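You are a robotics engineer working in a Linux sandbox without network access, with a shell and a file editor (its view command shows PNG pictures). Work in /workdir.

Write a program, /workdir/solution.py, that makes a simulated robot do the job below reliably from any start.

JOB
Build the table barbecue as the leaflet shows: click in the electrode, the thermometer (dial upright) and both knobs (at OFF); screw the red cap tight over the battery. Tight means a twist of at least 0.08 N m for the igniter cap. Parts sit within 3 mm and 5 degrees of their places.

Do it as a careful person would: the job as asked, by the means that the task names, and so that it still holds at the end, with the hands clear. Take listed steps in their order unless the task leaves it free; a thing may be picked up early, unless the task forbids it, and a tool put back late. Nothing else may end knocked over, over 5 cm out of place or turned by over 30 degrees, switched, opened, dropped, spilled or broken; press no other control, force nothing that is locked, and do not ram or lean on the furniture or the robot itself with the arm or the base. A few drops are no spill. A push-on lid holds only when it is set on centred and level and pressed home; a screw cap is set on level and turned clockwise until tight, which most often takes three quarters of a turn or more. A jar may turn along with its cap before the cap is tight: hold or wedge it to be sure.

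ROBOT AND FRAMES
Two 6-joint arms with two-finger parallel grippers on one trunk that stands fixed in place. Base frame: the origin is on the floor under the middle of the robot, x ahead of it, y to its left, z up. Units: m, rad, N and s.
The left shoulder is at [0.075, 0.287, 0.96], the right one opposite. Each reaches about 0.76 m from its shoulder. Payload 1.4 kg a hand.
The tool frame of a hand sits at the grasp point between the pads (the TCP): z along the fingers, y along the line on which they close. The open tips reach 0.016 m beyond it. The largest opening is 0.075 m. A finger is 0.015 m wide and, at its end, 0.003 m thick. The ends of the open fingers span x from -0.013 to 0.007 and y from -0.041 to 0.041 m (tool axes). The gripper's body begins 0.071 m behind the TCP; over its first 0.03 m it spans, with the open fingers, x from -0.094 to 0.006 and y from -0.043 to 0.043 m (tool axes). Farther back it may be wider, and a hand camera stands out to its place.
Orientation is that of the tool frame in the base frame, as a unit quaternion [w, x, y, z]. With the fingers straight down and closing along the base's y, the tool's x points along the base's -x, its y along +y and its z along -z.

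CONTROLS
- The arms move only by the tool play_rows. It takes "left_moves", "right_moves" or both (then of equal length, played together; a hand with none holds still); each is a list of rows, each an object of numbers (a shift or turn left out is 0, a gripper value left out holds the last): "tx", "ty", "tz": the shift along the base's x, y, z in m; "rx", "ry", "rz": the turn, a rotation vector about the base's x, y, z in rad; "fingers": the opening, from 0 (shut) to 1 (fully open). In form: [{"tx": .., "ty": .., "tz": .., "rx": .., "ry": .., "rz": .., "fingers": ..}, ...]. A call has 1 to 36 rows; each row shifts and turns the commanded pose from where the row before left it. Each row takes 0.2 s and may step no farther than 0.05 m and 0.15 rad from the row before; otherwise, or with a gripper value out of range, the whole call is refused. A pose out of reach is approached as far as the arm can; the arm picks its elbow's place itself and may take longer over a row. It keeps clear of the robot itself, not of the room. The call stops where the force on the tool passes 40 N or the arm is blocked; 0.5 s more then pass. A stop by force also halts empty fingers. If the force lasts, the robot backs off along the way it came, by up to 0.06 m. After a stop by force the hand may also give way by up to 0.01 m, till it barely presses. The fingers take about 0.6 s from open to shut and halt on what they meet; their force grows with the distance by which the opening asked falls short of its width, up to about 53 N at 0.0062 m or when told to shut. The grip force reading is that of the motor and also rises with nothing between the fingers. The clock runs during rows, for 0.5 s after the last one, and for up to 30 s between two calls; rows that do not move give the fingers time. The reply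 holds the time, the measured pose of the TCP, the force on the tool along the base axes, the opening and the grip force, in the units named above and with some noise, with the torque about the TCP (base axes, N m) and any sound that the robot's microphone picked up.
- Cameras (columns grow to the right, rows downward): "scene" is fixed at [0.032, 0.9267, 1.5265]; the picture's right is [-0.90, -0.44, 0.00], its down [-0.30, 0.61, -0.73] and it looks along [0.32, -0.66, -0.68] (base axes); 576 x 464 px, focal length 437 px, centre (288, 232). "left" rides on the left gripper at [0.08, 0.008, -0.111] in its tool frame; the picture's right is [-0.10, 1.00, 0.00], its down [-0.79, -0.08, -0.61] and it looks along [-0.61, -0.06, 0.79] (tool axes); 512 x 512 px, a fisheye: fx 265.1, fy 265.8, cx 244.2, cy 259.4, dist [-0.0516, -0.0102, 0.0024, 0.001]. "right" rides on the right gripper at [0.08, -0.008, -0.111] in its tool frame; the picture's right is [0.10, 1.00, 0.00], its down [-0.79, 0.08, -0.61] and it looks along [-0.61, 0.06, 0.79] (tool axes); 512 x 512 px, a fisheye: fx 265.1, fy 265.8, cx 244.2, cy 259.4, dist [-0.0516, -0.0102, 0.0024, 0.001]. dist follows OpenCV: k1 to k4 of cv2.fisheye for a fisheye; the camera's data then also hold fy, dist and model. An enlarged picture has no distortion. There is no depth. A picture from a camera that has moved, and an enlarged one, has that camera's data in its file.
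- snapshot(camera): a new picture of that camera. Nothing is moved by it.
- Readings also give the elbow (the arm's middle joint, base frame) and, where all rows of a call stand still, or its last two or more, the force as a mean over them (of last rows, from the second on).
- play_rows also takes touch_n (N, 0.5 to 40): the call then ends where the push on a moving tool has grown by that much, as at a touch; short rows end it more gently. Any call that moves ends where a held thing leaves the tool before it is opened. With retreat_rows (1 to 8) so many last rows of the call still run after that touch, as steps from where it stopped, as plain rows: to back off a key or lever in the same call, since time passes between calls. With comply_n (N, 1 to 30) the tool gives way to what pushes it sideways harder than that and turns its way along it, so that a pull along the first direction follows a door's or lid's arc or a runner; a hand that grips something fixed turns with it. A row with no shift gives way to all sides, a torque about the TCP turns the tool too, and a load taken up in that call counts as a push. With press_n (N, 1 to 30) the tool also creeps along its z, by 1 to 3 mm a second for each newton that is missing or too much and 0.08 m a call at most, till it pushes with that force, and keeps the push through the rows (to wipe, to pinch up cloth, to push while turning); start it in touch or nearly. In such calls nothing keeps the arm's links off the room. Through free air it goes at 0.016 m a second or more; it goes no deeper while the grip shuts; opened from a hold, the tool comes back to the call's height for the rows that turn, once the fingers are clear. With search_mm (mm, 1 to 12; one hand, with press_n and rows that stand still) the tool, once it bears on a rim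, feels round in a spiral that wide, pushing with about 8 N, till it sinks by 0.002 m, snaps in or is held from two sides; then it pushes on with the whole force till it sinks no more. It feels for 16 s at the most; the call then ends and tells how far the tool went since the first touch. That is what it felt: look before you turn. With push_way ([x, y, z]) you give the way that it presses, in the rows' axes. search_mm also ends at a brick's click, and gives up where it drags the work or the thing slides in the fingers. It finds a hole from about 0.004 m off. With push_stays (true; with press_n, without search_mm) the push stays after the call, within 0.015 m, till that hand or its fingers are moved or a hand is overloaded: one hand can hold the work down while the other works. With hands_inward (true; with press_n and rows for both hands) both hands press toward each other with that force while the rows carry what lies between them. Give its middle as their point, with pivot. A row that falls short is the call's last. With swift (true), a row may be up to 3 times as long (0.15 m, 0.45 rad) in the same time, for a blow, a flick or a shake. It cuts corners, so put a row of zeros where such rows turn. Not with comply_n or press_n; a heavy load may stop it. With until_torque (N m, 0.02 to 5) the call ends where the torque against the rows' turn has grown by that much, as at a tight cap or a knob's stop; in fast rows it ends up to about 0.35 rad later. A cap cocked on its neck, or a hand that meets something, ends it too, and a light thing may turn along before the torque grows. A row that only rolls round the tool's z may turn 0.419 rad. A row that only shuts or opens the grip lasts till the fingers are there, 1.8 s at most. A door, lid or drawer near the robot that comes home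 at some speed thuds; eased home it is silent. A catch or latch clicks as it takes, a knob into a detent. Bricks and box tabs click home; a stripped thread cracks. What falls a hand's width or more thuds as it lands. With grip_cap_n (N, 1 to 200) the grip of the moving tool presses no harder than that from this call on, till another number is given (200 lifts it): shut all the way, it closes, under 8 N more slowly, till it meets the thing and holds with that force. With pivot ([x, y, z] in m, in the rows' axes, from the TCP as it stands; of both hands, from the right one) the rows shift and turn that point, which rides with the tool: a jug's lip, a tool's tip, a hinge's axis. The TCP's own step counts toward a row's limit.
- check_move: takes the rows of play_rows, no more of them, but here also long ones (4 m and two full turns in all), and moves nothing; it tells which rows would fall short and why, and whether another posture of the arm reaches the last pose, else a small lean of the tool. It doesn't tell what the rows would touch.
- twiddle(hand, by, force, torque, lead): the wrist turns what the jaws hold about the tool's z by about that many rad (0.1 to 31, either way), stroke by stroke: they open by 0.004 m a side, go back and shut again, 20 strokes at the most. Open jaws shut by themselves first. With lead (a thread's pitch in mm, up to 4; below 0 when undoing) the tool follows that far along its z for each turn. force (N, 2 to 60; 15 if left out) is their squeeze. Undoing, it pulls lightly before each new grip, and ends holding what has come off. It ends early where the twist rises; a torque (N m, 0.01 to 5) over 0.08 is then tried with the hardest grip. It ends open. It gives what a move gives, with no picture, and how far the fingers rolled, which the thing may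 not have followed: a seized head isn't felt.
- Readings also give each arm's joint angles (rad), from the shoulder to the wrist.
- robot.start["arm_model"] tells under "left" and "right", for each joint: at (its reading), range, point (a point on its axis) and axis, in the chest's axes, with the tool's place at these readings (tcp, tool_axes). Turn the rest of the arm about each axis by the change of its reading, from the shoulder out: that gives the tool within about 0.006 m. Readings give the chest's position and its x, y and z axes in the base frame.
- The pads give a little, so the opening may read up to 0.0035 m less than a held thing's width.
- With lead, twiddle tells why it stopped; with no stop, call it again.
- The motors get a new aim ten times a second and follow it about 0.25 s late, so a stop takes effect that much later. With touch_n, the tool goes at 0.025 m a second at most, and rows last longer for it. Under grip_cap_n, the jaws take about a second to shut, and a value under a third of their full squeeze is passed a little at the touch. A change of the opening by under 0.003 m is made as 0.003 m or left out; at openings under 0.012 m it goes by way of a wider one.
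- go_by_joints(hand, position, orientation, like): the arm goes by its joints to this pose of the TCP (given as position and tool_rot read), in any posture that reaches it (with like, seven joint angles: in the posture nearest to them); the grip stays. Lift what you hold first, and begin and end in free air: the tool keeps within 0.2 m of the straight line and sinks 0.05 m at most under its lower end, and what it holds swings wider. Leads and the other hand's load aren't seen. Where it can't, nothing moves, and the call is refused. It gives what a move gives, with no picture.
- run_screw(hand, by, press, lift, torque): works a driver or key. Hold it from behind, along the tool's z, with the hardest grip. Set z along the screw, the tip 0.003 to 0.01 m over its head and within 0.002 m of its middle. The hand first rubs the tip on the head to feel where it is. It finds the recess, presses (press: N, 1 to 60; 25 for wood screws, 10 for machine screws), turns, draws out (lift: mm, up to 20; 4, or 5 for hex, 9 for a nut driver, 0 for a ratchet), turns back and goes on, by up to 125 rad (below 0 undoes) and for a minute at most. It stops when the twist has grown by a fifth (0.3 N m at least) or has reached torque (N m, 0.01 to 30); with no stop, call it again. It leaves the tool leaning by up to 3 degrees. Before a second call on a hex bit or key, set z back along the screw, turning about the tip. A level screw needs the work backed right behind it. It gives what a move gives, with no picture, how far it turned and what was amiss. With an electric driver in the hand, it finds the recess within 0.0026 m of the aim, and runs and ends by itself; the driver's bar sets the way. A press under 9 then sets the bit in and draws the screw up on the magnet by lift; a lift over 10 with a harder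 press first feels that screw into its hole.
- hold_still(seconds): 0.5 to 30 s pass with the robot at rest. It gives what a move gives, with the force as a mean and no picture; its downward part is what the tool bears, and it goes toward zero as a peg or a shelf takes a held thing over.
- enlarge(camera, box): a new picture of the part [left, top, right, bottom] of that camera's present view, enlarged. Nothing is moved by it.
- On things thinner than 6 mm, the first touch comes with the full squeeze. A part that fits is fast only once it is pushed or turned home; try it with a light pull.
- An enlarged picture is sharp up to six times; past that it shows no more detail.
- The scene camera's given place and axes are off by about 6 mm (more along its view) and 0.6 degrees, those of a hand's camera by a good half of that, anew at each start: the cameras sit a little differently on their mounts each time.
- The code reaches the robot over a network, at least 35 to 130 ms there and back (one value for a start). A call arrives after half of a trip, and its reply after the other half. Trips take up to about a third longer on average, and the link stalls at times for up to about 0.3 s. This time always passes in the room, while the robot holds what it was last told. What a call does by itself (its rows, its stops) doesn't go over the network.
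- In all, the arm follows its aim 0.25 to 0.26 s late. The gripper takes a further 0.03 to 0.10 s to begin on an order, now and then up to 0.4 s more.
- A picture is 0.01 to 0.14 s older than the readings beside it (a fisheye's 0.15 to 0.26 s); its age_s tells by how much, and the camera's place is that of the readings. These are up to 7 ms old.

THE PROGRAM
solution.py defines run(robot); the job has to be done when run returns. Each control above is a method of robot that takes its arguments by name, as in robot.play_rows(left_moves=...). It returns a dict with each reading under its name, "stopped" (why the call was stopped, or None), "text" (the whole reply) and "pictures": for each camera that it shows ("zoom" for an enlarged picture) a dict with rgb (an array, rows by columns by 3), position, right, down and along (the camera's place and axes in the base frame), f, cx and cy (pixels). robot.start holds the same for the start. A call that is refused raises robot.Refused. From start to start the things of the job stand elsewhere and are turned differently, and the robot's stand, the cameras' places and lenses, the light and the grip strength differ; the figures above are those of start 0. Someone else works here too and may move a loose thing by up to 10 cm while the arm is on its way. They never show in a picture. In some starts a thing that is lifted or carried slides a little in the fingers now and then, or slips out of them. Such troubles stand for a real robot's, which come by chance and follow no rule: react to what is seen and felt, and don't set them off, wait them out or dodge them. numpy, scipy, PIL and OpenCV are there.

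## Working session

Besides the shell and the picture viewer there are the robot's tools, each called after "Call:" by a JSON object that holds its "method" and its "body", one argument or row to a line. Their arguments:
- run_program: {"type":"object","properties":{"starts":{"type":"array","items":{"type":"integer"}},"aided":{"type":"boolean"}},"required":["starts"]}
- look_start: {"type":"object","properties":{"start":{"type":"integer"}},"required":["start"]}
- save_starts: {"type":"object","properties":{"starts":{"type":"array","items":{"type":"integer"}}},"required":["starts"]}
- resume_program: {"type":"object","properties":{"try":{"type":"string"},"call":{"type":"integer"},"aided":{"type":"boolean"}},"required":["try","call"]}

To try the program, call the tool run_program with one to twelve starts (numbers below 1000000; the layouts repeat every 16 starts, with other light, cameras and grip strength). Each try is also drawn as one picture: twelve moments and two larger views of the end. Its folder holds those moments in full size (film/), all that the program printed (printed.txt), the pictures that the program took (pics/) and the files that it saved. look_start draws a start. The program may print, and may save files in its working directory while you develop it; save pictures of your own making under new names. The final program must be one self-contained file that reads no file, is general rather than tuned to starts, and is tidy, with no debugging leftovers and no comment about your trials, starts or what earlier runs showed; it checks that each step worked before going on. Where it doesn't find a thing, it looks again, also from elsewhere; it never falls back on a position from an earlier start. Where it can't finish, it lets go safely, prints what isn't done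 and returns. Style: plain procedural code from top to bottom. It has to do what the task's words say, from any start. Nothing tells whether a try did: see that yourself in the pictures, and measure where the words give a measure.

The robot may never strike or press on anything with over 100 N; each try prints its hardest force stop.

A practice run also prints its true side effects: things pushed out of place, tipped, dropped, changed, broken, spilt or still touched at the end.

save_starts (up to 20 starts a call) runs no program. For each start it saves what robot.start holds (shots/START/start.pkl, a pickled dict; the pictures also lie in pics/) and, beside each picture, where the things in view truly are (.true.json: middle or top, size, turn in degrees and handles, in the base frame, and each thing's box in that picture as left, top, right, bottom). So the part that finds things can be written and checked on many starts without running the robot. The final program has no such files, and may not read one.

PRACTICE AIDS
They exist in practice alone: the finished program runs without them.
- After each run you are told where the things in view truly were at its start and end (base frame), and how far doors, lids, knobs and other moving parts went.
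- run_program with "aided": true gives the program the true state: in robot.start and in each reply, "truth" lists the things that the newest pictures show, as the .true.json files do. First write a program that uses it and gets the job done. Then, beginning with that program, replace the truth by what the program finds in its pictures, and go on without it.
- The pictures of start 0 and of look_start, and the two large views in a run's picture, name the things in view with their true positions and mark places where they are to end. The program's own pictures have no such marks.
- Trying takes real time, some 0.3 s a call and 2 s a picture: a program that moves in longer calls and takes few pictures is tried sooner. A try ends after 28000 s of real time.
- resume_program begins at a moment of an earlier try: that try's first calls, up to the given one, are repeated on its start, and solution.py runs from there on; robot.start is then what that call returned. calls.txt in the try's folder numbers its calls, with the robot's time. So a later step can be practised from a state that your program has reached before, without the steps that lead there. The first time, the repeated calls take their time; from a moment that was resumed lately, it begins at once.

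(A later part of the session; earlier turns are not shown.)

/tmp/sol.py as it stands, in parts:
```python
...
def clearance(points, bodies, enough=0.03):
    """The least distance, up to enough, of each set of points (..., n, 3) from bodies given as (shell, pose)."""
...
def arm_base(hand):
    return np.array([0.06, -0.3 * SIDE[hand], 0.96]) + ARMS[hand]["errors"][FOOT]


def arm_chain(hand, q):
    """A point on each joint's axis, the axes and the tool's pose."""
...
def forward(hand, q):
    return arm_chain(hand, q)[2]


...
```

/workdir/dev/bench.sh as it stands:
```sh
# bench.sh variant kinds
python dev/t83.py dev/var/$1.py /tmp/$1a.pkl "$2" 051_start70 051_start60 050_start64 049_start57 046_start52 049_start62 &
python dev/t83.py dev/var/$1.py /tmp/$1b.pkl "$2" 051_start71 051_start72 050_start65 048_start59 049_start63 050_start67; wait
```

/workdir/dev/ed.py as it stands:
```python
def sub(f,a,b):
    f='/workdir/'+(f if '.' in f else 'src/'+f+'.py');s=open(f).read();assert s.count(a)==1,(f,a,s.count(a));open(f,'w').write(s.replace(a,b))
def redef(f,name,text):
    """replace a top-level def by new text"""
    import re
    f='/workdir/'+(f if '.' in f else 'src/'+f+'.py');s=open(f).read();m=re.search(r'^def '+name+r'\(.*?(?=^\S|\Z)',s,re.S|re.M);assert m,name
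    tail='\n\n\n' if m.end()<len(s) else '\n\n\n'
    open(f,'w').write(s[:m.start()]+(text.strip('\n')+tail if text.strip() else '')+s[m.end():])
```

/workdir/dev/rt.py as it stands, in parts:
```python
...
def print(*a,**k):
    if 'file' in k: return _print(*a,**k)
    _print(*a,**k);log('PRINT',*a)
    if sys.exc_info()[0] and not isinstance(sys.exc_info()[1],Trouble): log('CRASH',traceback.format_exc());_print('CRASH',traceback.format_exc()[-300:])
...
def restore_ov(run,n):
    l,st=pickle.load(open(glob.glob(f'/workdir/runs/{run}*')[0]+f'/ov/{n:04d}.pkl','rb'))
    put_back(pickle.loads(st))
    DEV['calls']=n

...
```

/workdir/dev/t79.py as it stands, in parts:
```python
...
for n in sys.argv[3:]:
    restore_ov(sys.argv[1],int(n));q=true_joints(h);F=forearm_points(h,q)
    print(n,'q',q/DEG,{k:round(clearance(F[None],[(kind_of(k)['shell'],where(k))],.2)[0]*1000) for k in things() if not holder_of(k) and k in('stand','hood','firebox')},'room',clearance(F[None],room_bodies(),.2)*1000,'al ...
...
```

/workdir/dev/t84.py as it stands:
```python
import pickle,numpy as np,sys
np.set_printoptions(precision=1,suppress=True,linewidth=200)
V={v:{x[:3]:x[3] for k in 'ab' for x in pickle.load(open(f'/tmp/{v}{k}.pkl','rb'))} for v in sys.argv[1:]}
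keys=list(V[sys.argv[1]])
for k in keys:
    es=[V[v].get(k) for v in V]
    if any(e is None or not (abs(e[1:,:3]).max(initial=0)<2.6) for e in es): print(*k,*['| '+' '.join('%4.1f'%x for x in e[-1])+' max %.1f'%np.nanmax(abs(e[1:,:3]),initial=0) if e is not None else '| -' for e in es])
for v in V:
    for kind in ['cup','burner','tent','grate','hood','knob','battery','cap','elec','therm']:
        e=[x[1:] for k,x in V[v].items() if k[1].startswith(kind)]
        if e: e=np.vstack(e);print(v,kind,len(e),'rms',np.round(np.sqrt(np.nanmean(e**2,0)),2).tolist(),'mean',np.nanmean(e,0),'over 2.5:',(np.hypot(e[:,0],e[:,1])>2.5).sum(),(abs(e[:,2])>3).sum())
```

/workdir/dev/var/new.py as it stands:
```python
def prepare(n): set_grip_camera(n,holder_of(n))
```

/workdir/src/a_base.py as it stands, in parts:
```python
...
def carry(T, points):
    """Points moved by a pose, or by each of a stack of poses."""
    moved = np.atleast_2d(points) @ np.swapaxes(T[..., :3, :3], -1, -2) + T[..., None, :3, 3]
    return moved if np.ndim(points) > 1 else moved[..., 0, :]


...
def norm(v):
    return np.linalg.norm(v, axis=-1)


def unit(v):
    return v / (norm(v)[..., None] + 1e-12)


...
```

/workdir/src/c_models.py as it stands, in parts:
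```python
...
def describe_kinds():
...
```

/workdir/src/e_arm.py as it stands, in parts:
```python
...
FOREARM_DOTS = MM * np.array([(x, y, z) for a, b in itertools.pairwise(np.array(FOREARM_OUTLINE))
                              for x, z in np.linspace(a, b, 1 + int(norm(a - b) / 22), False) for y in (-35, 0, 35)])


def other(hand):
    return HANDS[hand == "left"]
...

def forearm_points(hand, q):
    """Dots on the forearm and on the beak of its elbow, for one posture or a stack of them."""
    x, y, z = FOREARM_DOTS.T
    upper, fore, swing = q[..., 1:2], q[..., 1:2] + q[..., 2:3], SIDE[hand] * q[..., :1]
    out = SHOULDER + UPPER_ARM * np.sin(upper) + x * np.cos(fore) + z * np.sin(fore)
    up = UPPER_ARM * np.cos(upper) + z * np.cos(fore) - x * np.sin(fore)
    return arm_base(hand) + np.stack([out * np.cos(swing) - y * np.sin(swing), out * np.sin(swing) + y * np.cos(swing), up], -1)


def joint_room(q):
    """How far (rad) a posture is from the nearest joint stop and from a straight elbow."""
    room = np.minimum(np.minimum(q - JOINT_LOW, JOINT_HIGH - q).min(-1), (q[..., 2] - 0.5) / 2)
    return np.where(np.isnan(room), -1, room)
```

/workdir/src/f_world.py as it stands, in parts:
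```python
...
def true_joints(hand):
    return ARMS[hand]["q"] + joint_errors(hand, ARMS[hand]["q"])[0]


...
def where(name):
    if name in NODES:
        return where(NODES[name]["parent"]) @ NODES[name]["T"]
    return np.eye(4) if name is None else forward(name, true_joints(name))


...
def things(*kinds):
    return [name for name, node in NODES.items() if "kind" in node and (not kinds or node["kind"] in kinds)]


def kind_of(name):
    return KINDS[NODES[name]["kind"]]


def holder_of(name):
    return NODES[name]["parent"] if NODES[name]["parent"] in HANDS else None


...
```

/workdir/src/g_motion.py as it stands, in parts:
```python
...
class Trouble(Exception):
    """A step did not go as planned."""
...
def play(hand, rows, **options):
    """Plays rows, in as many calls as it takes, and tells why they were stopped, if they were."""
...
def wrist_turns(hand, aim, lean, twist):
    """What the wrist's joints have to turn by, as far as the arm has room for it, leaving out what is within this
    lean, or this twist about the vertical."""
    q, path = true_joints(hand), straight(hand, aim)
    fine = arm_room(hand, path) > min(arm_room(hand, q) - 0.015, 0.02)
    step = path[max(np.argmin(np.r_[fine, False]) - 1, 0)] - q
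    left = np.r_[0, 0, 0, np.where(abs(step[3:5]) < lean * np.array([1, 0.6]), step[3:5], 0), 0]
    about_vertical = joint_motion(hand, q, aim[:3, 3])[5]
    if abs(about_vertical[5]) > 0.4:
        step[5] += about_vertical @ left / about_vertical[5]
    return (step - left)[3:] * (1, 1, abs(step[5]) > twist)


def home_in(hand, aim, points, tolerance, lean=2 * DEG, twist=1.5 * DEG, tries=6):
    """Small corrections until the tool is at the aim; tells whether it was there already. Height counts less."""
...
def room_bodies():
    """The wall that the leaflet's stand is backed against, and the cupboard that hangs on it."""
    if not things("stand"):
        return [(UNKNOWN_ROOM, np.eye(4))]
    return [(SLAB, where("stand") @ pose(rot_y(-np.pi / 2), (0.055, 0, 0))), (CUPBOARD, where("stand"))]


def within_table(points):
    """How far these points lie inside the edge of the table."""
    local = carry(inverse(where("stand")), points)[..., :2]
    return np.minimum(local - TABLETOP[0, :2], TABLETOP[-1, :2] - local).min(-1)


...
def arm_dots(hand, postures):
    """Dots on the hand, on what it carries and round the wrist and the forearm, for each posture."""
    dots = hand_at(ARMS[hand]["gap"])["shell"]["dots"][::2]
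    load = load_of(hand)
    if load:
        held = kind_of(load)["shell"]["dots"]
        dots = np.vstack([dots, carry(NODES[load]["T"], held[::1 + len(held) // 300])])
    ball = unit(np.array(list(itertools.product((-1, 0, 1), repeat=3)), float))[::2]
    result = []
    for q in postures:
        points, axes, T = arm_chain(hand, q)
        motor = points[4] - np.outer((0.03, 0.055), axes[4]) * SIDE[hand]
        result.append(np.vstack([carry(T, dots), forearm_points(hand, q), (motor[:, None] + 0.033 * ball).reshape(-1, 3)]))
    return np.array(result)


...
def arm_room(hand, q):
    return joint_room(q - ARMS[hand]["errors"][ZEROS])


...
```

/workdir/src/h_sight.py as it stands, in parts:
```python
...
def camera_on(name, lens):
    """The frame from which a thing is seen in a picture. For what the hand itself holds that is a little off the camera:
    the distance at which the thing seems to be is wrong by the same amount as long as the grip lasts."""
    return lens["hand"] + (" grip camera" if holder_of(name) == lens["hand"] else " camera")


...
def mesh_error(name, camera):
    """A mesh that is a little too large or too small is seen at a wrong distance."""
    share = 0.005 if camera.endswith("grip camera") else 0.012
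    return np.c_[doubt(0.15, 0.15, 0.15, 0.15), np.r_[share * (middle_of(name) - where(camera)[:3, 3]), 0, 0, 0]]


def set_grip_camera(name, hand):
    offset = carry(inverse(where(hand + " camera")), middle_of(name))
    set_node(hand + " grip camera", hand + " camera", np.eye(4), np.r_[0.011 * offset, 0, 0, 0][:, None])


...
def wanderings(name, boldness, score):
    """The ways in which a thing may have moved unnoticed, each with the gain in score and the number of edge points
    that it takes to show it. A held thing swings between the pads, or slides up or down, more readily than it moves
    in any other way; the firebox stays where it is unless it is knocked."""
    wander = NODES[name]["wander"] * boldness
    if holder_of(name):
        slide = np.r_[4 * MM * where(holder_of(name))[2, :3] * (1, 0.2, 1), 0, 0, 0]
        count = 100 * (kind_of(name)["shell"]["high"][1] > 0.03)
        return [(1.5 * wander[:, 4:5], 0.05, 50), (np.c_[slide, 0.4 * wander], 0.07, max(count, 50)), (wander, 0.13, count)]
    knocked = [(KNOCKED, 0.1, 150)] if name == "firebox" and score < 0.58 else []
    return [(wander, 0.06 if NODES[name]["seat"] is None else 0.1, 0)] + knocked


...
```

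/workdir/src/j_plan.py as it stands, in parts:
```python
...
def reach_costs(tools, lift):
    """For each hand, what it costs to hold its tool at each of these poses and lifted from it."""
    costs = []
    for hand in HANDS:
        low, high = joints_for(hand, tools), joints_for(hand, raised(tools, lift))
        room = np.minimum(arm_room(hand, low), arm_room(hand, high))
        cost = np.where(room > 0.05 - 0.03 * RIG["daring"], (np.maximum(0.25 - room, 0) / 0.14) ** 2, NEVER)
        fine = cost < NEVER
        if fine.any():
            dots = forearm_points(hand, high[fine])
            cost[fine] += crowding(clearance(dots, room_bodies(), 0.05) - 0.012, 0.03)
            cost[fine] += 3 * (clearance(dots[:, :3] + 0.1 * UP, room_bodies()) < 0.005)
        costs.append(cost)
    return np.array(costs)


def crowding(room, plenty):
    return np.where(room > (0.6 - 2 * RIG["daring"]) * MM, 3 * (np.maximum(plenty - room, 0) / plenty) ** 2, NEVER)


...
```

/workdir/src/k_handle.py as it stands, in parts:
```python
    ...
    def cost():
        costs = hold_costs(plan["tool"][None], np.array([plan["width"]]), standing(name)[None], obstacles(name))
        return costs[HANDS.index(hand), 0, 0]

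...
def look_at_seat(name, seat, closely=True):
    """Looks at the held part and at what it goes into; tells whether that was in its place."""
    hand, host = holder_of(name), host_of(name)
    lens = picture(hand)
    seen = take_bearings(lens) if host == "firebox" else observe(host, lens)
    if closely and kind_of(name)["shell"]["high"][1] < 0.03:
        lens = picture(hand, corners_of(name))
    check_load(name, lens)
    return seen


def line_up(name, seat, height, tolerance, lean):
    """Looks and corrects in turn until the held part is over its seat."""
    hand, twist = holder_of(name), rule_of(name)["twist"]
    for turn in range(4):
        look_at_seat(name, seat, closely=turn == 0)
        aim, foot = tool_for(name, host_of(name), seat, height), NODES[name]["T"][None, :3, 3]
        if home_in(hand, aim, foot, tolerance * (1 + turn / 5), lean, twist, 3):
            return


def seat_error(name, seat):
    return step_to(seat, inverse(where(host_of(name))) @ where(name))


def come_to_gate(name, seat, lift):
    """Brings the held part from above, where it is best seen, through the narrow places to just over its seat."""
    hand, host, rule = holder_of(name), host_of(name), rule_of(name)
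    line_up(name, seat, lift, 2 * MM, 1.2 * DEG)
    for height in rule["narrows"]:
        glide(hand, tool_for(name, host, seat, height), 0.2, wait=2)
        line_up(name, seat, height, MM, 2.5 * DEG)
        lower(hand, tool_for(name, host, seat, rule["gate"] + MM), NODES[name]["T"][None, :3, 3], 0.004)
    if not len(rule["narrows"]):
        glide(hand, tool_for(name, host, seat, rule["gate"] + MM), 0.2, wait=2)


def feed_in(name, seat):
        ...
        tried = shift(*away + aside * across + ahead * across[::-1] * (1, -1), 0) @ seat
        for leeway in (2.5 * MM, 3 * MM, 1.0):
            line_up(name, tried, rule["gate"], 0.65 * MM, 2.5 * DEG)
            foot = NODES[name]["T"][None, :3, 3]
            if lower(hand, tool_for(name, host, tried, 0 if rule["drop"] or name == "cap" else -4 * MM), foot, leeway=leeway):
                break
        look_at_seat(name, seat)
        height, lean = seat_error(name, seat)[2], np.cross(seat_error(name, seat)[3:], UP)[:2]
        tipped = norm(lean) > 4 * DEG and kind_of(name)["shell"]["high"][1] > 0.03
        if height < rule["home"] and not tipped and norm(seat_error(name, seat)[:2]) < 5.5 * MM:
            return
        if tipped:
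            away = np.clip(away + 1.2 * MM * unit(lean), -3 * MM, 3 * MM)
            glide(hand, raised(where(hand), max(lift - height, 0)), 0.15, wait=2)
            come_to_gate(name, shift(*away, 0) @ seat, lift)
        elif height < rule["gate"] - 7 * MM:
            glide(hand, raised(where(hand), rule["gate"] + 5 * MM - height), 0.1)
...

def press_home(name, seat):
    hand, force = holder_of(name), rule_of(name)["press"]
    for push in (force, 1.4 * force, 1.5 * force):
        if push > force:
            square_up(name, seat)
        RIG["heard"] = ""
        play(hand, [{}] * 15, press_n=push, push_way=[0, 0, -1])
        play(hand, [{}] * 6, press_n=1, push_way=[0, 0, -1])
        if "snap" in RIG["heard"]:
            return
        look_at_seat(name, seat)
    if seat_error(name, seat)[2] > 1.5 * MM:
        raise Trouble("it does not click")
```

```bash
cd /workdir && cat > /tmp/e.py <<'E'
exec(open('/workdir/dev/ed.py').read())
sub('e_arm','''for y in (-35, 0, 35)])
''','''for y in (-35, 0, 35)])
MOTOR_DOTS = np.vstack([(-x, 0, WRIST) + 0.033 * unit(np.array(list(itertools.product((-1, 0, 1), repeat=3)), float))[::2]
                        for x in (0.03, 0.055)])
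''')
redef('e_arm','forearm_points','''
def forearm_points(hand, q):
    """Dots on the beak of the elbow, on the forearm and on the wrist's motor, for one posture or a stack of them."""
    swing, slopes = SIDE[hand] * q[..., :1], np.cumsum(q[..., 1:4], -1)[..., None]
    out, up, dots = SHOULDER + UPPER_ARM * np.sin(slopes[..., 0, :]), UPPER_ARM * np.cos(slopes[..., 0, :]), []
    for k, link in ((1, FOREARM_DOTS), (2, MOTOR_DOTS)):
        (x, y, z), sine, cosine = link.T, np.sin(slopes[..., k, :]), np.cos(slopes[..., k, :])
        far, high = out + x * cosine + z * sine, up + z * cosine - x * sine
        dots.append(np.stack([far * np.cos(swing) - y * np.sin(swing), far * np.sin(swing) + y * np.cos(swing), high], -1))
        out, up = out + FOREARM[0] * cosine + FOREARM[2] * sine, up + FOREARM[2] * cosine - FOREARM[0] * sine
    return arm_base(hand) + np.concatenate(dots, -2)
''')
sub('g_motion','''    ball = unit(np.array(list(itertools.product((-1, 0, 1), repeat=3)), float))[::2]
    result = []
    for q in postures:
        points, axes, T = arm_chain(hand, q)
        motor = points[4] - np.outer((0.03, 0.055), axes[4]) * SIDE[hand]
        result.append(np.vstack([carry(T, dots), forearm_points(hand, q), (motor[:, None] + 0.033 * ball).reshape(-1, 3)]))
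    return np.array(result)
''','''    return np.array([np.vstack([carry(forward(hand, q), dots), forearm_points(hand, q)]) for q in postures])
''')
sub('g_motion','''    fine = arm_room(hand, path) > min(arm_room(hand, q) - 0.015, 0.02)
''','''    leaflet = off_leaflet(hand, np.nan_to_num(path))
    fine = (arm_room(hand, path) > min(arm_room(hand, q) - 0.015, 0.02)) & (leaflet > min(leaflet[0] - 2 * MM, 0))
''')
sub('g_motion','''def within_table(points):''','''def off_leaflet(hand, postures):
    """How far the forearm and the wrist keep from the leaflet in these postures."""
    return clearance(forearm_points(hand, postures), [(kind_of(name)["shell"], where(name)) for name in things("stand")])


def within_table(points):''')
sub('j_plan','''            cost[fine] += 3 * (clearance(dots[:, :3] + 0.1 * UP, room_bodies()) < 0.005)
''','''            cost[fine] += 3 * (clearance(dots[:, :3] + 0.1 * UP, room_bodies()) < 0.005)
            cost[fine] += crowding(off_leaflet(hand, low[fine]) + 4 * MM, 0.02)
''')
sub('k_handle','''        if home_in(hand, aim, foot, tolerance * (1 + turn / 5), lean, twist, 3):
''','''        if norm(seat_error(name, seat)[3:5]) > 8 * DEG and reach_costs(aim[None], 0)[HANDS.index(hand), 0] > REGRIP + 1:
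            raise Trouble("it has swung too far in the fingers")
        if home_in(hand, aim, foot, tolerance * (1 + turn / 5), lean, twist, 3):
''')
sub('k_handle','''    come_to_gate(name, seat, lift)
    across, away''','''    come_to_gate(name, seat, lift)
    RIG["heard"] = ""
    across, away''')
sub('k_handle','''        RIG["heard"] = ""
        play(hand, [{}] * 15''','''        play(hand, [{}] * 15''')
sub('k_handle','''def press_home(name, seat):
''','''def press_home(name, seat):
    """Presses till the part has been heard to click; it may have done so as it was lowered."""
''')
E
python - <<'E'
exec(open('/workdir/dev/rt.py').read())
q=np.array([[.3,.2,1.2,.4,1.1,.3],[.1,.5,1.0,-.4,1.6,-.3]]);describe_kinds();restore_ov('051_start70',494)
pickle.dump({h:arm_dots(h,q) for h in HANDS},open('/tmp/d.pkl','wb'))
E
python /tmp/e.py; python - <<'E'
exec(open('/workdir/dev/rt.py').read())
q=np.array([[.3,.2,1.2,.4,1.1,.3],[.1,.5,1.0,-.4,1.6,-.3]]);describe_kinds();restore_ov('051_start70',494);old=pickle.load(open('/tmp/d.pkl','rb'))
for h in HANDS:
    a=arm_dots(h,q);print(a.shape,old[h].shape,abs(a-old[h])[:,:-28].max(),abs(a[:,-28:].mean(1)-old[h][:,-28:].mean(1)).max())
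for n in (480,496,499,513): restore_ov('051_start70',n);print(n,off_leaflet('left',true_joints('left')[None])/MM)
E
grep -h -o "'heard': '[^']*'" runs/05*/log.txt runs/049*/log.txt | sort | uniq -c
```

```text
(2, 558, 3) (2, 558, 3) 0.0 4.440892098500626e-16
(2, 416, 3) (2, 416, 3) 0.0 6.661338147750939e-16
480 [30.]
496 [30.]
499 [5.7]
513 [-20.3]
      1 'heard': 'snap'
```

```bash
cd /workdir && grep -h "heard" runs/05*/log.txt | cut -c1-220 | sed 's/.*{/{/' | sort | uniq -c | sort -rn | head; grep -h -c "does not click" runs/05*/log.txt runs/049*/log.txt; cat /tmp/n2.log; ls -la /tmp/n2?.pkl
```

```text
      1 {'heard': 'snap'}
0
0
0
0
0
3
0
0
0
3
0
0ls: cannot access '/tmp/n2?.pkl': No such file or directory
```

```bash
cd /workdir && grep -A4 "PRESS_HOME" runs/051_start71/log.txt | cut -c1-200 | head -20; python - <<'E'
import pickle,glob
for r in sorted(glob.glob('runs/05*')):
    rec=pickle.load(open(r+'/rec.pkl','rb'));print(r,[(c,x['heard'],k.get('press_n')) for c,n,k,x in rec if x.get('heard')])
E
```

```text
 185   344  PRESS_HOME electrode
 187   350  LET_GO electrode
 191   357  see firebox 191 W True 0.58 846 0.9 1.2 -0.3 |0.1 -0.1 0.1
 191   357  see electrode 191 W True 0.58 63 -0.1 0.2 -0.0 |-0.2 0.1 -0.0
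 191   357  SEAT electrode believed -0.2 -0.1 -0.0 |-0.1 -0.2 -0.0  true [-0.5  0.4  1.2] tilt 0 yaw 171
--
 766  1212  PRESS_HOME knob 1
 768  1219  LET_GO knob 1
 772  1223  see firebox 772 W True 0.63 422 -0.4 0.0 -0.3 |0.0 0.1 -0.1
 772  1223  see knob 1 772 W True 0.65 187 -0.2 0.4 -0.0 |0.3 -0.5 0.1
 772  1223  SEAT knob 1 believed -0.3 -0.1 -0.1 |0.5 0.3 0.1  true [-0.6 -1.1 -0.5] tilt 0 yaw 1
--
 819  1278  PRESS_HOME knob 2
 821  1285  LET_GO knob 2
 825  1290  see firebox 825 W True 0.63 436 -0.0 0.3 -0.0 |0.1 0.0 -0.1
 825  1290  see knob 2 825 W True 0.64 192 -0.5 -0.4 0.3 |0.0 -0.1 -0.0
 825  1290  SEAT knob 2 believed 0.4 -0.4 0.1 |0.1 0.0 -0.0  true [-0.6 -0.9 -0.5] tilt 0 yaw 0
--
1208  1843  PRESS_HOME thermometer
1210  1849  LET_GO thermometer
runs/050_start64 [(140, 'snap', 20), (506, 'thud', None), (761, 'snap', 20), (831, 'snap', 20), (1469, 'snap', 20)]
runs/050_start65 [(529, 'thud, thud', None), (712, 'thud', None), (961, 'snap', 20), (1009, 'snap', 20), (1683, 'snap', 28.0)]
runs/050_start66 [(179, 'snap', 20), (201, 'thud', None), (1211, 'snap', 20), (1318, 'snap', 20), (1757, 'snap', 20)]
runs/050_start67 [(206, 'snap', 20), (644, 'thud', None), (1191, 'snap', 20), (1237, 'snap', 20), (1760, 'snap', 20)]
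runs/051_start60 [(151, 'snap', 20), (871, 'snap', 20), (922, 'snap', 20), (1295, 'snap', 20)]
runs/051_start70 [(127, 'snap', 20), (630, 'thud', None), (835, 'snap', 20), (897, 'snap', 20), (1336, 'snap', None)]
runs/051_start71 [(186, 'snap', 20), (767, 'snap', 20), (820, 'snap', 20), (1209, 'snap', 20)]
runs/051_start72 [(99, 'snap', 20), (801, 'snap', 20), (855, 'snap', 20), (1258, 'snap', 20)]
```

```bash
cd /workdir; while pgrep -f t83.py >/dev/null; do sleep 5; done; cat /tmp/n2.log; python dev/t84.py n2
```

```text
051_start70 tent 2 470 | -0.3 -0.1  7.6 -3.3 max 7.6
051_start60 burner 1 352 | -0.3  1.8 -1.9  0.6 max 2.7
051_start60 tent 3 572 | -0.1  3.1  0.5  0.6 max 3.1
051_start60 knob 1 843 | -0.5  2.0 -0.4  1.6 max 2.8
051_start60 thermometer 1264 |  0.9  1.6 -0.5 -0.5 max 3.3
050_start64 electrode 112 | -1.0  1.3  1.5  0.1 max 2.7
050_start64 knob 1 737 | -0.0  3.3 -0.6  0.9 max 3.4
050_start64 knob 2 783 | -1.2  1.4  3.1 -0.3 max 5.6
049_start57 tent 1 399 | -1.0  3.3  0.0  0.7 max 3.3
049_start57 tent 3 525 | -0.3  2.7 -0.8  1.4 max 2.7
049_start57 tent 2 568 |  0.2  0.3  8.6 -3.6 max 8.6
046_start52 burner 1 255 |  0.5  0.3  0.4 -1.2 max 2.7
046_start52 knob 2 990 |  2.1  1.2  0.8  0.6 max 3.0
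049_start62 cup 177 |  0.0  0.7 -4.2  1.1 max 4.2
049_start62 thermometer 1060 | -1.9  1.6 -1.9  0.4 max 2.8
051_start72 knob 2 823 |  1.3  3.3  1.2  0.5 max 3.3
051_start72 thermometer 1204 | -0.6  0.0 -0.2  0.3 max 2.6
050_start65 burner 2 227 |  0.2  2.1 -1.2  0.3 max 2.6
050_start65 knob 2 982 |  1.2  1.8  0.9  0.9 max 2.8
048_start59 electrode 136 | -0.2  1.1  1.8 -0.4 max 2.8
048_start59 knob 1 696 |  0.3  2.2 -1.5  0.5 max 2.8
048_start59 knob 2 740 |  0.8 -0.0  3.7  0.5 max 3.8
049_start63 burner 1 262 | -0.2  1.4 -1.6  0.5 max 2.8
049_start63 tent 3 475 | -0.9 -0.4  1.0  0.5 max 2.7
050_start67 knob 2 1212 | -3.2  2.0  3.3  1.4 max 4.1
n2 cup 51 rms [0.47, 1.13, 1.34, 43.34] mean [ 0.1  0.6 -1.  -9.9] over 2.5: 0 1
n2 burner 141 rms [0.62, 1.13, 0.86, 0.61] mean [ 0.3  0.7 -0.1  0.4] over 2.5: 7 0
n2 tent 176 rms [0.61, 1.06, 1.39, 0.7] mean [0.2 0.6 0.4 0.3] over 2.5: 5 9
n2 knob 140 rms [1.2, 1.79, 1.18, 0.91] mean [0.1 1.4 0.2 0.3] over 2.5: 27 6
n2 elec 43 rms [0.85, 1.02, 1.25, 0.33] mean [-0.2  0.5  0.6  0.1] over 2.5: 2 0
n2 therm 68 rms [0.99, 1.39, 1.13, 0.56] mean [-0.1  1.1  0.3 -0.1] over 2.5: 8 0
```

```bash
cd /workdir && cat > dev/var/o2.py <<'E'
def prepare(n): pass
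def camera_on(name,lens): return lens['hand']+' camera'
E
time sh dev/bench.sh o2 "knob|therm|elec"; python dev/t84.py o2 n2 | grep "knob\|therm\|elec"
```

```text
051_start60 knob 1 843 | -0.5  2.0 -0.4  1.6 max 2.8 | -0.5  2.0 -0.4  1.6 max 2.8
051_start60 thermometer 1264 |  0.0  1.4 -0.0 -0.5 max 3.1 |  0.9  1.6 -0.5 -0.5 max 3.3
050_start64 electrode 112 | -0.7  1.1  0.9  0.1 max 2.5 | -1.0  1.3  1.5  0.1 max 2.7
050_start64 knob 1 737 | -0.2  2.8  0.1  0.9 max 3.3 | -0.0  3.3 -0.6  0.9 max 3.4
050_start64 knob 2 783 | -0.9  0.1  3.5  0.0 max 4.1 | -1.2  1.4  3.1 -0.3 max 5.6
046_start52 knob 2 990 |  2.3  1.2  0.7  0.8 max 4.1 |  2.1  1.2  0.8  0.6 max 3.0
049_start62 thermometer 1060 | -1.7  0.6 -1.1  0.4 max 2.4 | -1.9  1.6 -1.9  0.4 max 2.8
051_start72 knob 2 823 |  0.8  3.0  1.5  0.4 max 3.0 |  1.3  3.3  1.2  0.5 max 3.3
051_start72 thermometer 1204 | -0.6 -0.9  0.4  0.3 max 2.0 | -0.6  0.0 -0.2  0.3 max 2.6
050_start65 knob 2 982 |  1.3  1.8  0.7  1.0 max 2.8 |  1.2  1.8  0.9  0.9 max 2.8
048_start59 electrode 136 | -0.0  1.1  1.5 -0.4 max 2.5 | -0.2  1.1  1.8 -0.4 max 2.8
048_start59 knob 1 696 |  0.4  1.3 -0.3  0.5 max 2.3 |  0.3  2.2 -1.5  0.5 max 2.8
048_start59 knob 2 740 |  0.6  0.1  3.5  0.5 max 3.7 |  0.8 -0.0  3.7  0.5 max 3.8
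050_start67 knob 2 1212 | -2.3  2.0  3.5  1.2 max 3.7 | -3.2  2.0  3.3  1.4 max 4.1
o2 knob 140 rms [1.12, 1.59, 1.17, 0.99] mean [0.2 1.3 0.5 0.4] over 2.5: 25 7
o2 elec 43 rms [0.75, 1.01, 1.07, 0.33] mean [-0.2  0.4  0.5  0.1] over 2.5: 2 0
o2 therm 68 rms [0.89, 1.2, 1.06, 0.56] mean [-0.1  0.9  0.5 -0.1] over 2.5: 3 0
n2 knob 140 rms [1.2, 1.79, 1.18, 0.91] mean [0.1 1.4 0.2 0.3] over 2.5: 27 6
n2 elec 43 rms [0.85, 1.02, 1.25, 0.33] mean [-0.2  0.5  0.6  0.1] over 2.5: 2 0
n2 therm 68 rms [0.99, 1.39, 1.13, 0.56] mean [-0.1  1.1  0.3 -0.1] over 2.5: 8 0
real	1m51.700s
user	3m40.548s
sys	0m1.135s
```

```bash
cd /workdir && python - <<'E'
exec(open('/workdir/dev/ed.py').read())
sub('h_sight','''    share = 0.005 if camera.endswith("grip camera") else 0.012
''','''    share = 0.005 if camera.endswith("grip camera") and is_long(name) else 0.012
''')
sub('h_sight','''np.r_[0.011 * offset, 0, 0, 0][:, None])''','''np.r_[0.011 * offset, 0, 0, 0][:, None] * (2 - is_long(name)))''')
sub('h_sight','''count = 100 * (kind_of(name)["shell"]["high"][1] > 0.03)''','''count = 100 * is_long(name)''')
sub('k_handle','''closely and kind_of(name)["shell"]["high"][1] < 0.03''','''closely and not is_long(name)''')
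sub('k_handle','''4 * DEG and kind_of(name)["shell"]["high"][1] > 0.03''','''4 * DEG and is_long(name)''')
sub('f_world','''def holder_of(name):''','''def is_long(name):
    return bool(kind_of(name)["shell"]["high"][1] > 0.03)


def holder_of(name):''')
E
cp dev/var/new.py dev/var/n3.py; sh dev/bench.sh n3 "knob|therm|elec"; python dev/t84.py n3 | grep "^n3"; (python dev/fake.py 0 1 2 3 4 5 6 7 > /tmp/f1.log 2>&1 & python dev/fake.py 8 9 10 11 12 13 14 15 > /tmp/f2.log 2>&1; wait); cut -c1-250 /tmp/f1.log /tmp/f2.log | tail -50
```

```text
n3 knob 140 rms [1.32, 1.77, 1.29, 0.99] mean [0.2 1.4 0.1 0.4] over 2.5: 33 7
n3 elec 43 rms [0.89, 1.03, 1.37, 0.33] mean [-0.2  0.5  0.5  0.1] over 2.5: 2 0
n3 therm 68 rms [1.07, 1.54, 1.23, 0.56] mean [-0.1  1.2  0.2 -0.1] over 2.5: 12 0
0  ele:r.l. cup:l.l. bur:r.l. bur:r.l. ten:l. ten:r.l. ten:r.l. gra:l. gra:l. kno:l. kno:r. bat:r. cap:r.l. hoo:l.l. the:r.l. [] robot 884s real 32
1  ele:Pl.r.l. cup:l.l. bur:r.l. bur:r.l. ten:l. ten:r.l. ten:Pl.l. gra:l. gra:l. kno:l. kno:l. bat:l. cap:r.l. hoo:l.l. the:r.l.l.. [] robot 964s real 34
2  ele:l.r.l. cup:l. bur:r.l. bur:r.l. ten:l. ten:Pl. ten:r.l. gra:l. gra:l. kno:l. kno:r. bat:l. cap:l. hoo:l. the:r.l.l.. [] robot 893s real 34
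3  ele:Pl.l. cup:l. bur:r.l. bur:r.l. ten:r.l. ten:r.l. ten:Pl.l. gra:l. gra:l. kno:l. kno:r. bat:l. cap:r.l. hoo:l.l. the:l.. [] robot 950s real 29
4  ele:r.r.l. cup:l. bur:r.l. bur:r.l. ten:l. ten:l. ten:r.l. gra:l. gra:l. kno:l. kno:l. bat:l. cap:r.l. hoo:l.l. the:l. [] robot 870s real 27
5  ele:r.l. cup:l. bur:r. bur:r.l. ten:r. ten:r. ten:Pr.l. gra:l. gra:l. kno:l. kno:r. bat:r. cap:l. hoo:l. the:r.l.. [] robot 775s real 55
6  ele:l. cup:l. bur:r.l. bur:r.l. ten:l. ten:l. ten:Pl. gra:l. gra:l. kno:l. kno:l. bat:l. cap:r.l. hoo:l. the:r.l. [] robot 761s real 35
7  ele:l.l. cup:l. bur:r.l. bur:r.l. ten:l. ten:r.l. ten:l. gra:l. gra:l. kno:l. kno:l. bat:r. cap:r.l. hoo:l. the:l. [] robot 758s real 23
8  ele:l. cup:l. bur:r.l. bur:r.l. ten:l. ten:r.l. ten:r.l. gra:l. gra:l. kno:l. kno:l. bat:l. cap:r.l. hoo:l. the:r.l.. [] robot 851s real 22
9  ele:l.r.l. cup:l. bur:r.l. bur:r.l. ten:l. ten:r.l. ten:Pl. gra:l. gra:l. kno:l. kno:l. bat:l. cap:r.l. hoo:l. the:l.. [] robot 828s real 30
10  ele:l.l. cup:l. bur:r.l. bur:r.l. ten:l. ten:r.l. ten:Pl. gra:l. gra:l. kno:l. kno:l. bat:l. cap:r.l. hoo:l. the:l. [] robot 804s real 25
11  ele:r.l. cup:l. bur:r.l. bur:r.l. ten:l. ten:r.l. ten:Pl. gra:l. gra:l. kno:l. kno:r. bat:r. cap:l. hoo:l. the:r.l.. [] robot 835s real 29
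12  ele:l.l. cup:l. bur:r.l. bur:r.l. ten:l. ten:r.l. ten:Pl. gra:l. gra:l. kno:l. kno:l. bat:r. cap:l.l. hoo:l. the:l. [] robot 796s real 27
13  ele:r.l.l. cup:l. bur:r.l. bur:r.l. ten:l. ten:r.l. ten:r.l. gra:l. gra:l. kno:l. kno:l. bat:r. cap:r.l. hoo:l.l. the:r.l. [] robot 909s real 28
14  ele:l.l.l. cup:l. bur:r.l. bur:r.l. ten:l. ten:l. ten:Pl. gra:l. gra:l. kno:l. kno:l. bat:l. cap:l. hoo:l. the:l.. [] robot 782s real 25
15  ele:l.l. cup:l. bur:r.l. bur:r.l. ten:l. ten:r.l. ten:l. gra:l. gra:l. kno:l. kno:l. bat:l. cap:r.l. hoo:l. the:l.. [] robot 767s real 24
```

```bash
cd /workdir && python - <<'E'
exec(open('/workdir/dev/ed.py').read())
sub('h_sight','''camera.endswith("grip camera") and is_long(name) else''','''camera.endswith("grip camera") else''')
sub('h_sight','''[:, None] * (2 - is_long(name)))''','''[:, None])''')
sub('h_sight','''if holder_of(name) == lens["hand"] else " camera")''','''if holder_of(name) == lens["hand"] and is_long(name) else " camera")''')
sub('h_sight','''For what the hand itself holds that is a little off the camera:
    the distance at which the thing seems to be is wrong by the same amount as long as the grip lasts."""''','''For a long thing in the camera's own hand that is a little off
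    the camera: the distance at which it seems to be is wrong by the same amount as long as the grip lasts."""''')
E
cat dev/h_full.py; cp dev/h_full.py solution.py
```

```text
exec(open('/workdir/dev/rt.py').read())
def run(robot):
    DEV['quiet']=True;dev_run(robot,whole)
```

Call:
{"method": "run_program", "body": {
  "starts": [73,79,80,81],
  "aided": true
}}

```text
start 73: the program ran to its end; ended at 1870 s after 1278 calls; force stops 0; side effects: none; picture: runs/052_start73/film.png
truly, at the start (base frame, m): barbecue firebox middle [0.429, 0.211, 0.799], turned -93.0 degrees; foil grease cup middle [0.335, 0.003, 0.751], turned -65.0 degrees; burner tube middle [0.588, -0.199, 0.751], turned -89.0 degrees; burner tube middle [0.41, -0.27, 0.751], turned -100.0 degrees; flame tent middle [0.507, 0.019, 0.751], turned -95.0 degrees; flame tent middle [0.508, -0.053, 0.751], turned -90.0 degrees; flame tent middle [0.488, -0.13, 0.751], turned -95.0 degrees; half grate middle [0.294, 0.587, 0.747], turned -96.0 degrees; half grate middle [0.291, 0.436, 0.747], turned -90.0 degrees; igniter battery middle [0.237, -0.262, 0.765], turned 33.0 degrees; barbecue hood middle [0.495, 0.51, 0.793], turned -90.0 degrees; spark electrode middle [0.252, -0.129, 0.746], turned -166.0 degrees; burner knob middle [0.257, 0.102, 0.752], turned -102.0 degrees; burner knob middle [0.256, -0.187, 0.752], turned -7.0 degrees; igniter cap middle [0.48, -0.195, 0.752], turned -6.0 degrees; hood thermometer middle [0.366, -0.116, 0.764], turned -86.0 degrees
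truly, at the end (base frame, m): barbecue firebox middle [0.428, 0.211, 0.799], turned -93.0 degrees; barbecue hood middle [0.46, 0.209, 0.901], turned -93.0 degrees; burner knob middle [0.332, 0.136, 0.847], turned -94.0 degrees; burner knob middle [0.342, 0.296, 0.847], turned -93.0 degrees; igniter cap middle [0.337, 0.216, 0.847], turned -104.0 degrees; hood thermometer middle [0.422, 0.211, 0.912], turned -93.0 degrees; parts block middle [0.367, -0.144, 0.754], turned -85.0 degrees
cup: it does not sit right
The barbecue is built.

start 79: the program ran to its end; ended at 1794 s after 1195 calls; force stops 0; side effects: none; picture: runs/052_start79/film.png
truly, at the start (base frame, m): barbecue firebox middle [0.478, 0.209, 0.799], turned -90.0 degrees; foil grease cup middle [0.296, 0.124, 0.751], turned -1.0 degrees; burner tube middle [0.565, -0.236, 0.751], turned -70.0 degrees; burner tube middle [0.387, -0.04, 0.751], turned 3.0 degrees; flame tent middle [0.559, 0.013, 0.751], turned -94.0 degrees; flame tent middle [0.54, -0.063, 0.751], turned -90.0 degrees; flame tent middle [0.546, -0.139, 0.751], turned -88.0 degrees; half grate middle [0.344, 0.595, 0.747], turned -89.0 degrees; half grate middle [0.356, 0.425, 0.747], turned -90.0 degrees; igniter battery middle [0.439, -0.051, 0.765], turned 85.0 degrees; barbecue hood middle [0.551, 0.53, 0.793], turned -91.0 degrees; spark electrode middle [0.3, -0.053, 0.746], turned 179.0 degrees; burner knob middle [0.305, -0.002, 0.752], turned -15.0 degrees; burner knob middle [0.28, -0.125, 0.752], turned -17.0 degrees; igniter cap middle [0.293, -0.224, 0.752], turned -86.0 degrees; hood thermometer middle [0.348, -0.157, 0.758], turned 6.0 degrees
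truly, at the end (base frame, m): barbecue firebox middle [0.478, 0.209, 0.799], turned -90.0 degrees; barbecue hood middle [0.51, 0.209, 0.901], turned -90.0 degrees; burner knob middle [0.386, 0.288, 0.847], turned -89.0 degrees; burner knob middle [0.387, 0.128, 0.847], turned -89.0 degrees; igniter cap middle [0.386, 0.208, 0.847], turned -179.0 degrees; hood thermometer middle [0.472, 0.208, 0.912], turned -89.0 degrees; parts block middle [0.4, -0.182, 0.754], turned -90.0 degrees
burner: it does not sit right
The barbecue is built.

start 80: the program ran to its end; ended at 2750 s after 1547 calls; force stops 0; side effects: none; picture: runs/052_start80/film.png
truly, at the start (base frame, m): barbecue firebox middle [0.48, 0.206, 0.799], turned -94.0 degrees; foil grease cup middle [0.301, 0.087, 0.751], turned 5.0 degrees; burner tube middle [0.53, -0.197, 0.751], turned -92.0 degrees; burner tube middle [0.567, -0.254, 0.751], turned 107.0 degrees; flame tent middle [0.5, 0.009, 0.751], turned -85.0 degrees; flame tent middle [0.536, -0.068, 0.751], turned -87.0 degrees; flame tent middle [0.54, -0.139, 0.751], turned -90.0 degrees; half grate middle [0.363, 0.603, 0.747], turned -91.0 degrees; half grate middle [0.363, 0.453, 0.747], turned -90.0 degrees; igniter battery middle [0.724, -0.151, 0.765], turned -59.0 degrees; barbecue hood middle [0.61, 0.551, 0.793], turned -173.0 degrees; spark electrode middle [0.283, -0.042, 0.746], turned 0.0 degrees; burner knob middle [0.296, -0.149, 0.752], turned 119.0 degrees; burner knob middle [0.34, -0.254, 0.752], turned -6.0 degrees; igniter cap middle [0.275, -0.263, 0.752], turned 27.0 degrees; hood thermometer middle [0.361, -0.165, 0.76], turned -97.0 degrees
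truly, at the end (base frame, m): barbecue firebox middle [0.48, 0.206, 0.799], turned -94.0 degrees; barbecue hood middle [0.512, 0.203, 0.901], turned -94.0 degrees; burner knob middle [0.394, 0.291, 0.847], turned -94.0 degrees; burner knob middle [0.341, -0.254, 0.752], turned -6.0 degrees; igniter cap middle [0.389, 0.211, 0.847], turned -58.0 degrees; hood thermometer middle [0.361, -0.165, 0.76], turned -97.0 degrees; parts block middle [0.408, -0.202, 0.754], turned -98.0 degrees
grate: out of reach
grate: no free way
grate: no free way
grate: no free way
grate: no free way
grate: no free way
grate: no free way
grate: no free way
grate: no free way
knob: it is not where it was
knob: it is not where it was
knob: it has shifted in the fingers
knob: there is no way to hold it
knob: there is no way to hold it
knob: there is no way to hold it
knob: there is no way to hold it
thermometer: the fingers missed it
thermometer: 'kind'
CRASH , line 20, in opening_for
    gaps = plan["width"] + np.linspace(kind_of(name)["slack"], 7 * MM, 4)
                                       ~~~~~~~^^^^^^
  File "/workdir/src/f_world.py", line 207, in kind_of
    return KINDS[NODES[name]["kind"]]
                 ~~~~~~~~~~~^^^^^^^^
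KeyError: 'kind'

thermometer: there is no way to hold it
thermometer: there is no way to hold it
thermometer: there is no way to hold it
thermometer: there is no way to hold it
The barbecue is built.

start 81: the program ran to its end; ended at 2176 s after 1445 calls; force stops 0; side effects: none; picture: runs/052_start81/film.png
truly, at the start (base frame, m): barbecue firebox middle [0.518, 0.252, 0.799], turned -90.0 degrees; foil grease cup middle [0.35, 0.306, 0.751], turned -2.0 degrees; burner tube middle [0.662, -0.166, 0.751], turned -89.0 degrees; burner tube middle [0.608, -0.218, 0.751], turned -92.0 degrees; flame tent middle [0.605, 0.061, 0.751], turned -90.0 degrees; flame tent middle [0.59, -0.013, 0.751], turned -90.0 degrees; flame tent middle [0.681, -0.086, 0.751], turned -98.0 degrees; half grate middle [0.389, 0.636, 0.747], turned 86.0 degrees; half grate middle [0.402, 0.477, 0.747], turned -93.0 degrees; igniter battery middle [0.361, 0.118, 0.765], turned 11.0 degrees; barbecue hood middle [0.67, 0.606, 0.793], turned -165.0 degrees; spark electrode middle [0.49, 0.082, 0.746], turned 27.0 degrees; burner knob middle [0.4, 0.067, 0.752], turned -44.0 degrees; burner knob middle [0.334, 0.051, 0.752], turned 163.0 degrees; igniter cap middle [0.38, -0.214, 0.752], turned 77.0 degrees; hood thermometer middle [0.439, 0.018, 0.758], turned -106.0 degrees
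truly, at the end (base frame, m): barbecue firebox middle [0.518, 0.252, 0.799], turned -90.0 degrees; barbecue hood middle [0.55, 0.252, 0.901], turned -90.0 degrees; burner knob middle [0.426, 0.173, 0.847], turned -90.0 degrees; burner knob middle [0.427, 0.333, 0.847], turned -91.0 degrees; igniter cap middle [0.426, 0.253, 0.847], turned -11.0 degrees; hood thermometer middle [0.512, 0.252, 0.912], turned -90.0 degrees; parts block middle [0.4, -0.098, 0.754], turned -110.0 degrees
truly, parts that move: wall cupboard light button slides from 0 (shut) to 2 (open) mm: -0 at the start, -0 to -0 on the way, -0 at the end
The barbecue is built.
```

```bash
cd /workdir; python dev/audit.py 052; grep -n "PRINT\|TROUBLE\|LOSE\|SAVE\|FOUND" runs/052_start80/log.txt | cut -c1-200
```

```text
052_start73 box moved 1; ele 1.5 cup 0.8 bur 1.2 bur 1.1 ten 0.6 ten 1.4 ten 1.3 gra 1.4 gra 0.7 kno 0.7 kno 1.5 bat 0.4 cap 0.4 hoo 1.6 the 1.0
052_start79 box moved 0; ele 1.3 cup 0.8 bur 1.1 bur 1.1 ten 0.5 ten 0.5 ten 1.8 gra 1.6 gra 1.6 kno 1.9 kno 1.2 bat 0.5 cap 1.1 hoo 1.5 the 1.4
052_start80 box moved 0; ele 1.2 cup 0.8 bur 1.0 bur 1.6 ten 1.6 ten 1.2 ten 1.0 gra 1.0 gra 5.0 !![-0.5  4.9  0.5] t7 y1 @1541 kno 1.8 knob:NONE bat 1.4 cap 1.4 hoo 1.8 thermometer:NONE
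052_start81 box moved 0; ele 1.3 cup 0.6 bur 1.8 bur 1.1 ten 0.5 ten 0.5 ten 0.5 gra 0.7 gra 2.1 kno 1.2 kno 1.9 bat 1.1 cap 1.1 hoo 1.5 the 1.0
347: 117   237 FOUND firebox 3/1; hood 3/0; grate 1 4/0; tent 1 3/1; tent 2 3/0; burner 1 4/0; cup 3/0; thermometer 95/80; knob 1 5/1; battery 3/0; electrode 4/0; tent 3 3/1; rack 4/90; burner 2 4/0; 
351: 117   237 SAVE survey real 248
372: 132   257  SAVE took electrode real 266
392: 150   284  SAVE down electrode real 294
413: 169   313  SAVE took electrode real 316
448: 194   353  SAVE put electrode real 360
470: 210   374  SAVE took cup real 377
486: 226   397  SAVE down cup real 395
504: 242   424  SAVE took cup real 410
538: 263   455  SAVE put cup real 444
566: 284   489  SAVE took burner 1 real 472
586: 300   509  SAVE down burner 1 real 492
609: 319   536  SAVE took burner 1 real 512
660: 349   573  SAVE put burner 1 real 557
690: 372   608  SAVE took burner 2 real 582
709: 388   629  SAVE down burner 2 real 602
731: 406   657  SAVE took burner 2 real 624
783: 436   698  SAVE put burner 2 real 667
804: 454   722  SAVE took tent 1 real 686
854: 485   760  SAVE put tent 1 real 725
881: 507   794  SAVE took tent 2 real 744
899: 523   817  SAVE down tent 2 real 757
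919: 540   844  SAVE took tent 2 real 769
969: 569   883  SAVE put tent 2 real 796
989: 588   906  SAVE took tent 3 real 805
1040: 620   946  SAVE put tent 3 real 831
1057: 635   966  SAVE took grate 1 real 841
1103: 664  1017  SAVE put grate 1 real 890
1120: 680  1039  SAVE took grate 2 real 901
1256: 758  1182  TROUBLE feed_in out of reach
1257: 758  1182 PRINT grate: out of reach
1261: 758  1182   TROUBLE travel no free way
1267: 759  1182   TROUBLE travel no free way
1268: 759  1182  TROUBLE set_down no free way
1269: 759  1182 PRINT grate: no free way
1273: 759  1182   TROUBLE travel no free way
1279: 760  1182    TROUBLE travel no free way
1280: 760  1182   TROUBLE set_down no free way
1281: 760  1182  TROUBLE recover no free way
1282: 760  1182 PRINT grate: no free way
1285: 760  1182   TROUBLE travel no free way
1286: 760  1182  TROUBLE set_down no free way
1287: 760  1182 PRINT grate: no free way
1291: 760  1182   TROUBLE travel no free way
1297: 761  1182   TROUBLE travel no free way
1298: 761  1182  TROUBLE set_down no free way
1299: 761  1182 PRINT grate: no free way
1303: 761  1182   TROUBLE travel no free way
1309: 762  1182    TROUBLE travel no free way
1310: 762  1182   TROUBLE set_down no free way
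1311: 762  1182  TROUBLE recover no free way
1312: 762  1182 PRINT grate: no free way
1315: 762  1182   TROUBLE travel no free way
1316: 762  1182  TROUBLE set_down no free way
1317: 762  1182 PRINT grate: no free way
1321: 762  1182   TROUBLE travel no free way
1327: 763  1182   TROUBLE travel no free way
1328: 763  1182  TROUBLE set_down no free way
1329: 763  1182 PRINT grate: no free way
1333: 763  1182   TROUBLE travel no free way
1339: 764  1182    TROUBLE travel no free way
1340: 764  1182   TROUBLE set_down no free way
1341: 764  1182  TROUBLE recover no free way
1343: 764  1182 PRINT grate: no free way
1350: 773  1285  LOSE knob 1
1351: 773  1285  TROUBLE take it is not where it was
1352: 773  1285 PRINT knob: it is not where it was
1441: 822  1410  LOSE knob 2
1442: 822  1410  TROUBLE take it is not where it was
1443: 822  1410 PRINT knob: it is not where it was
1450: 826  1421   TROUBLE set_down it has shifted in the fingers
1451: 826  1421  TROUBLE recover it has shifted in the fingers
1452: 826  1421 PRINT knob: it has shifted in the fingers
1474: 844  1461 LOSE knob 2
1475: 844  1461 PRINT knob: there is no way to hold it
1494: 861  1499   LOSE grate 2
1496: 861  1499   SAVE down grate 2 real 1322
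1528: 883  1601 LOSE knob 2
1529: 883  1601 PRINT knob: there is no way to hold it
1548: 893  1680 LOSE knob 2
1549: 893  1680 PRINT knob: there is no way to hold it
1579: 916  1740  SAVE took knob 1 real 1615
1625: 949  1783  SAVE put knob 1 real 1654
1715: 990  1874 LOSE knob 2
1716: 990  1874 PRINT knob: there is no way to hold it
1749:1017  1940  SAVE took battery real 1787
1884:1114  2046  SAVE put battery real 1886
1908:1134  2072  SAVE took cap real 1901
1927:1148  2091  SAVE down cap real 1915
1948:1167  2119  SAVE took cap real 1929
2072:1326  2378  SAVE put cap real 2150
2097:1346  2406  SAVE took hood real 2168
2114:1361  2426  SAVE down hood real 2181
2132:1378  2447  SAVE took hood real 2192
2172:1406  2485  SAVE put hood real 2231
2196:1429  2522  TROUBLE take the fingers missed it
2197:1429  2522 PRINT thermometer: the fingers missed it
2212:1441  2543 PRINT thermometer: 'kind'
2275:1452  2560 PRINT thermometer: there is no way to hold it
2286:1460  2574 LOSE thermometer
2293:1460  2574 PRINT thermometer: there is no way to hold it
2450:1526  2694 LOSE thermometer
2451:1526  2694 PRINT thermometer: there is no way to hold it
2479:1541  2737 LOSE thermometer
2480:1541  2737 PRINT thermometer: there is no way to hold it
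2488:1547  2750 PRINT The barbecue is built.
```

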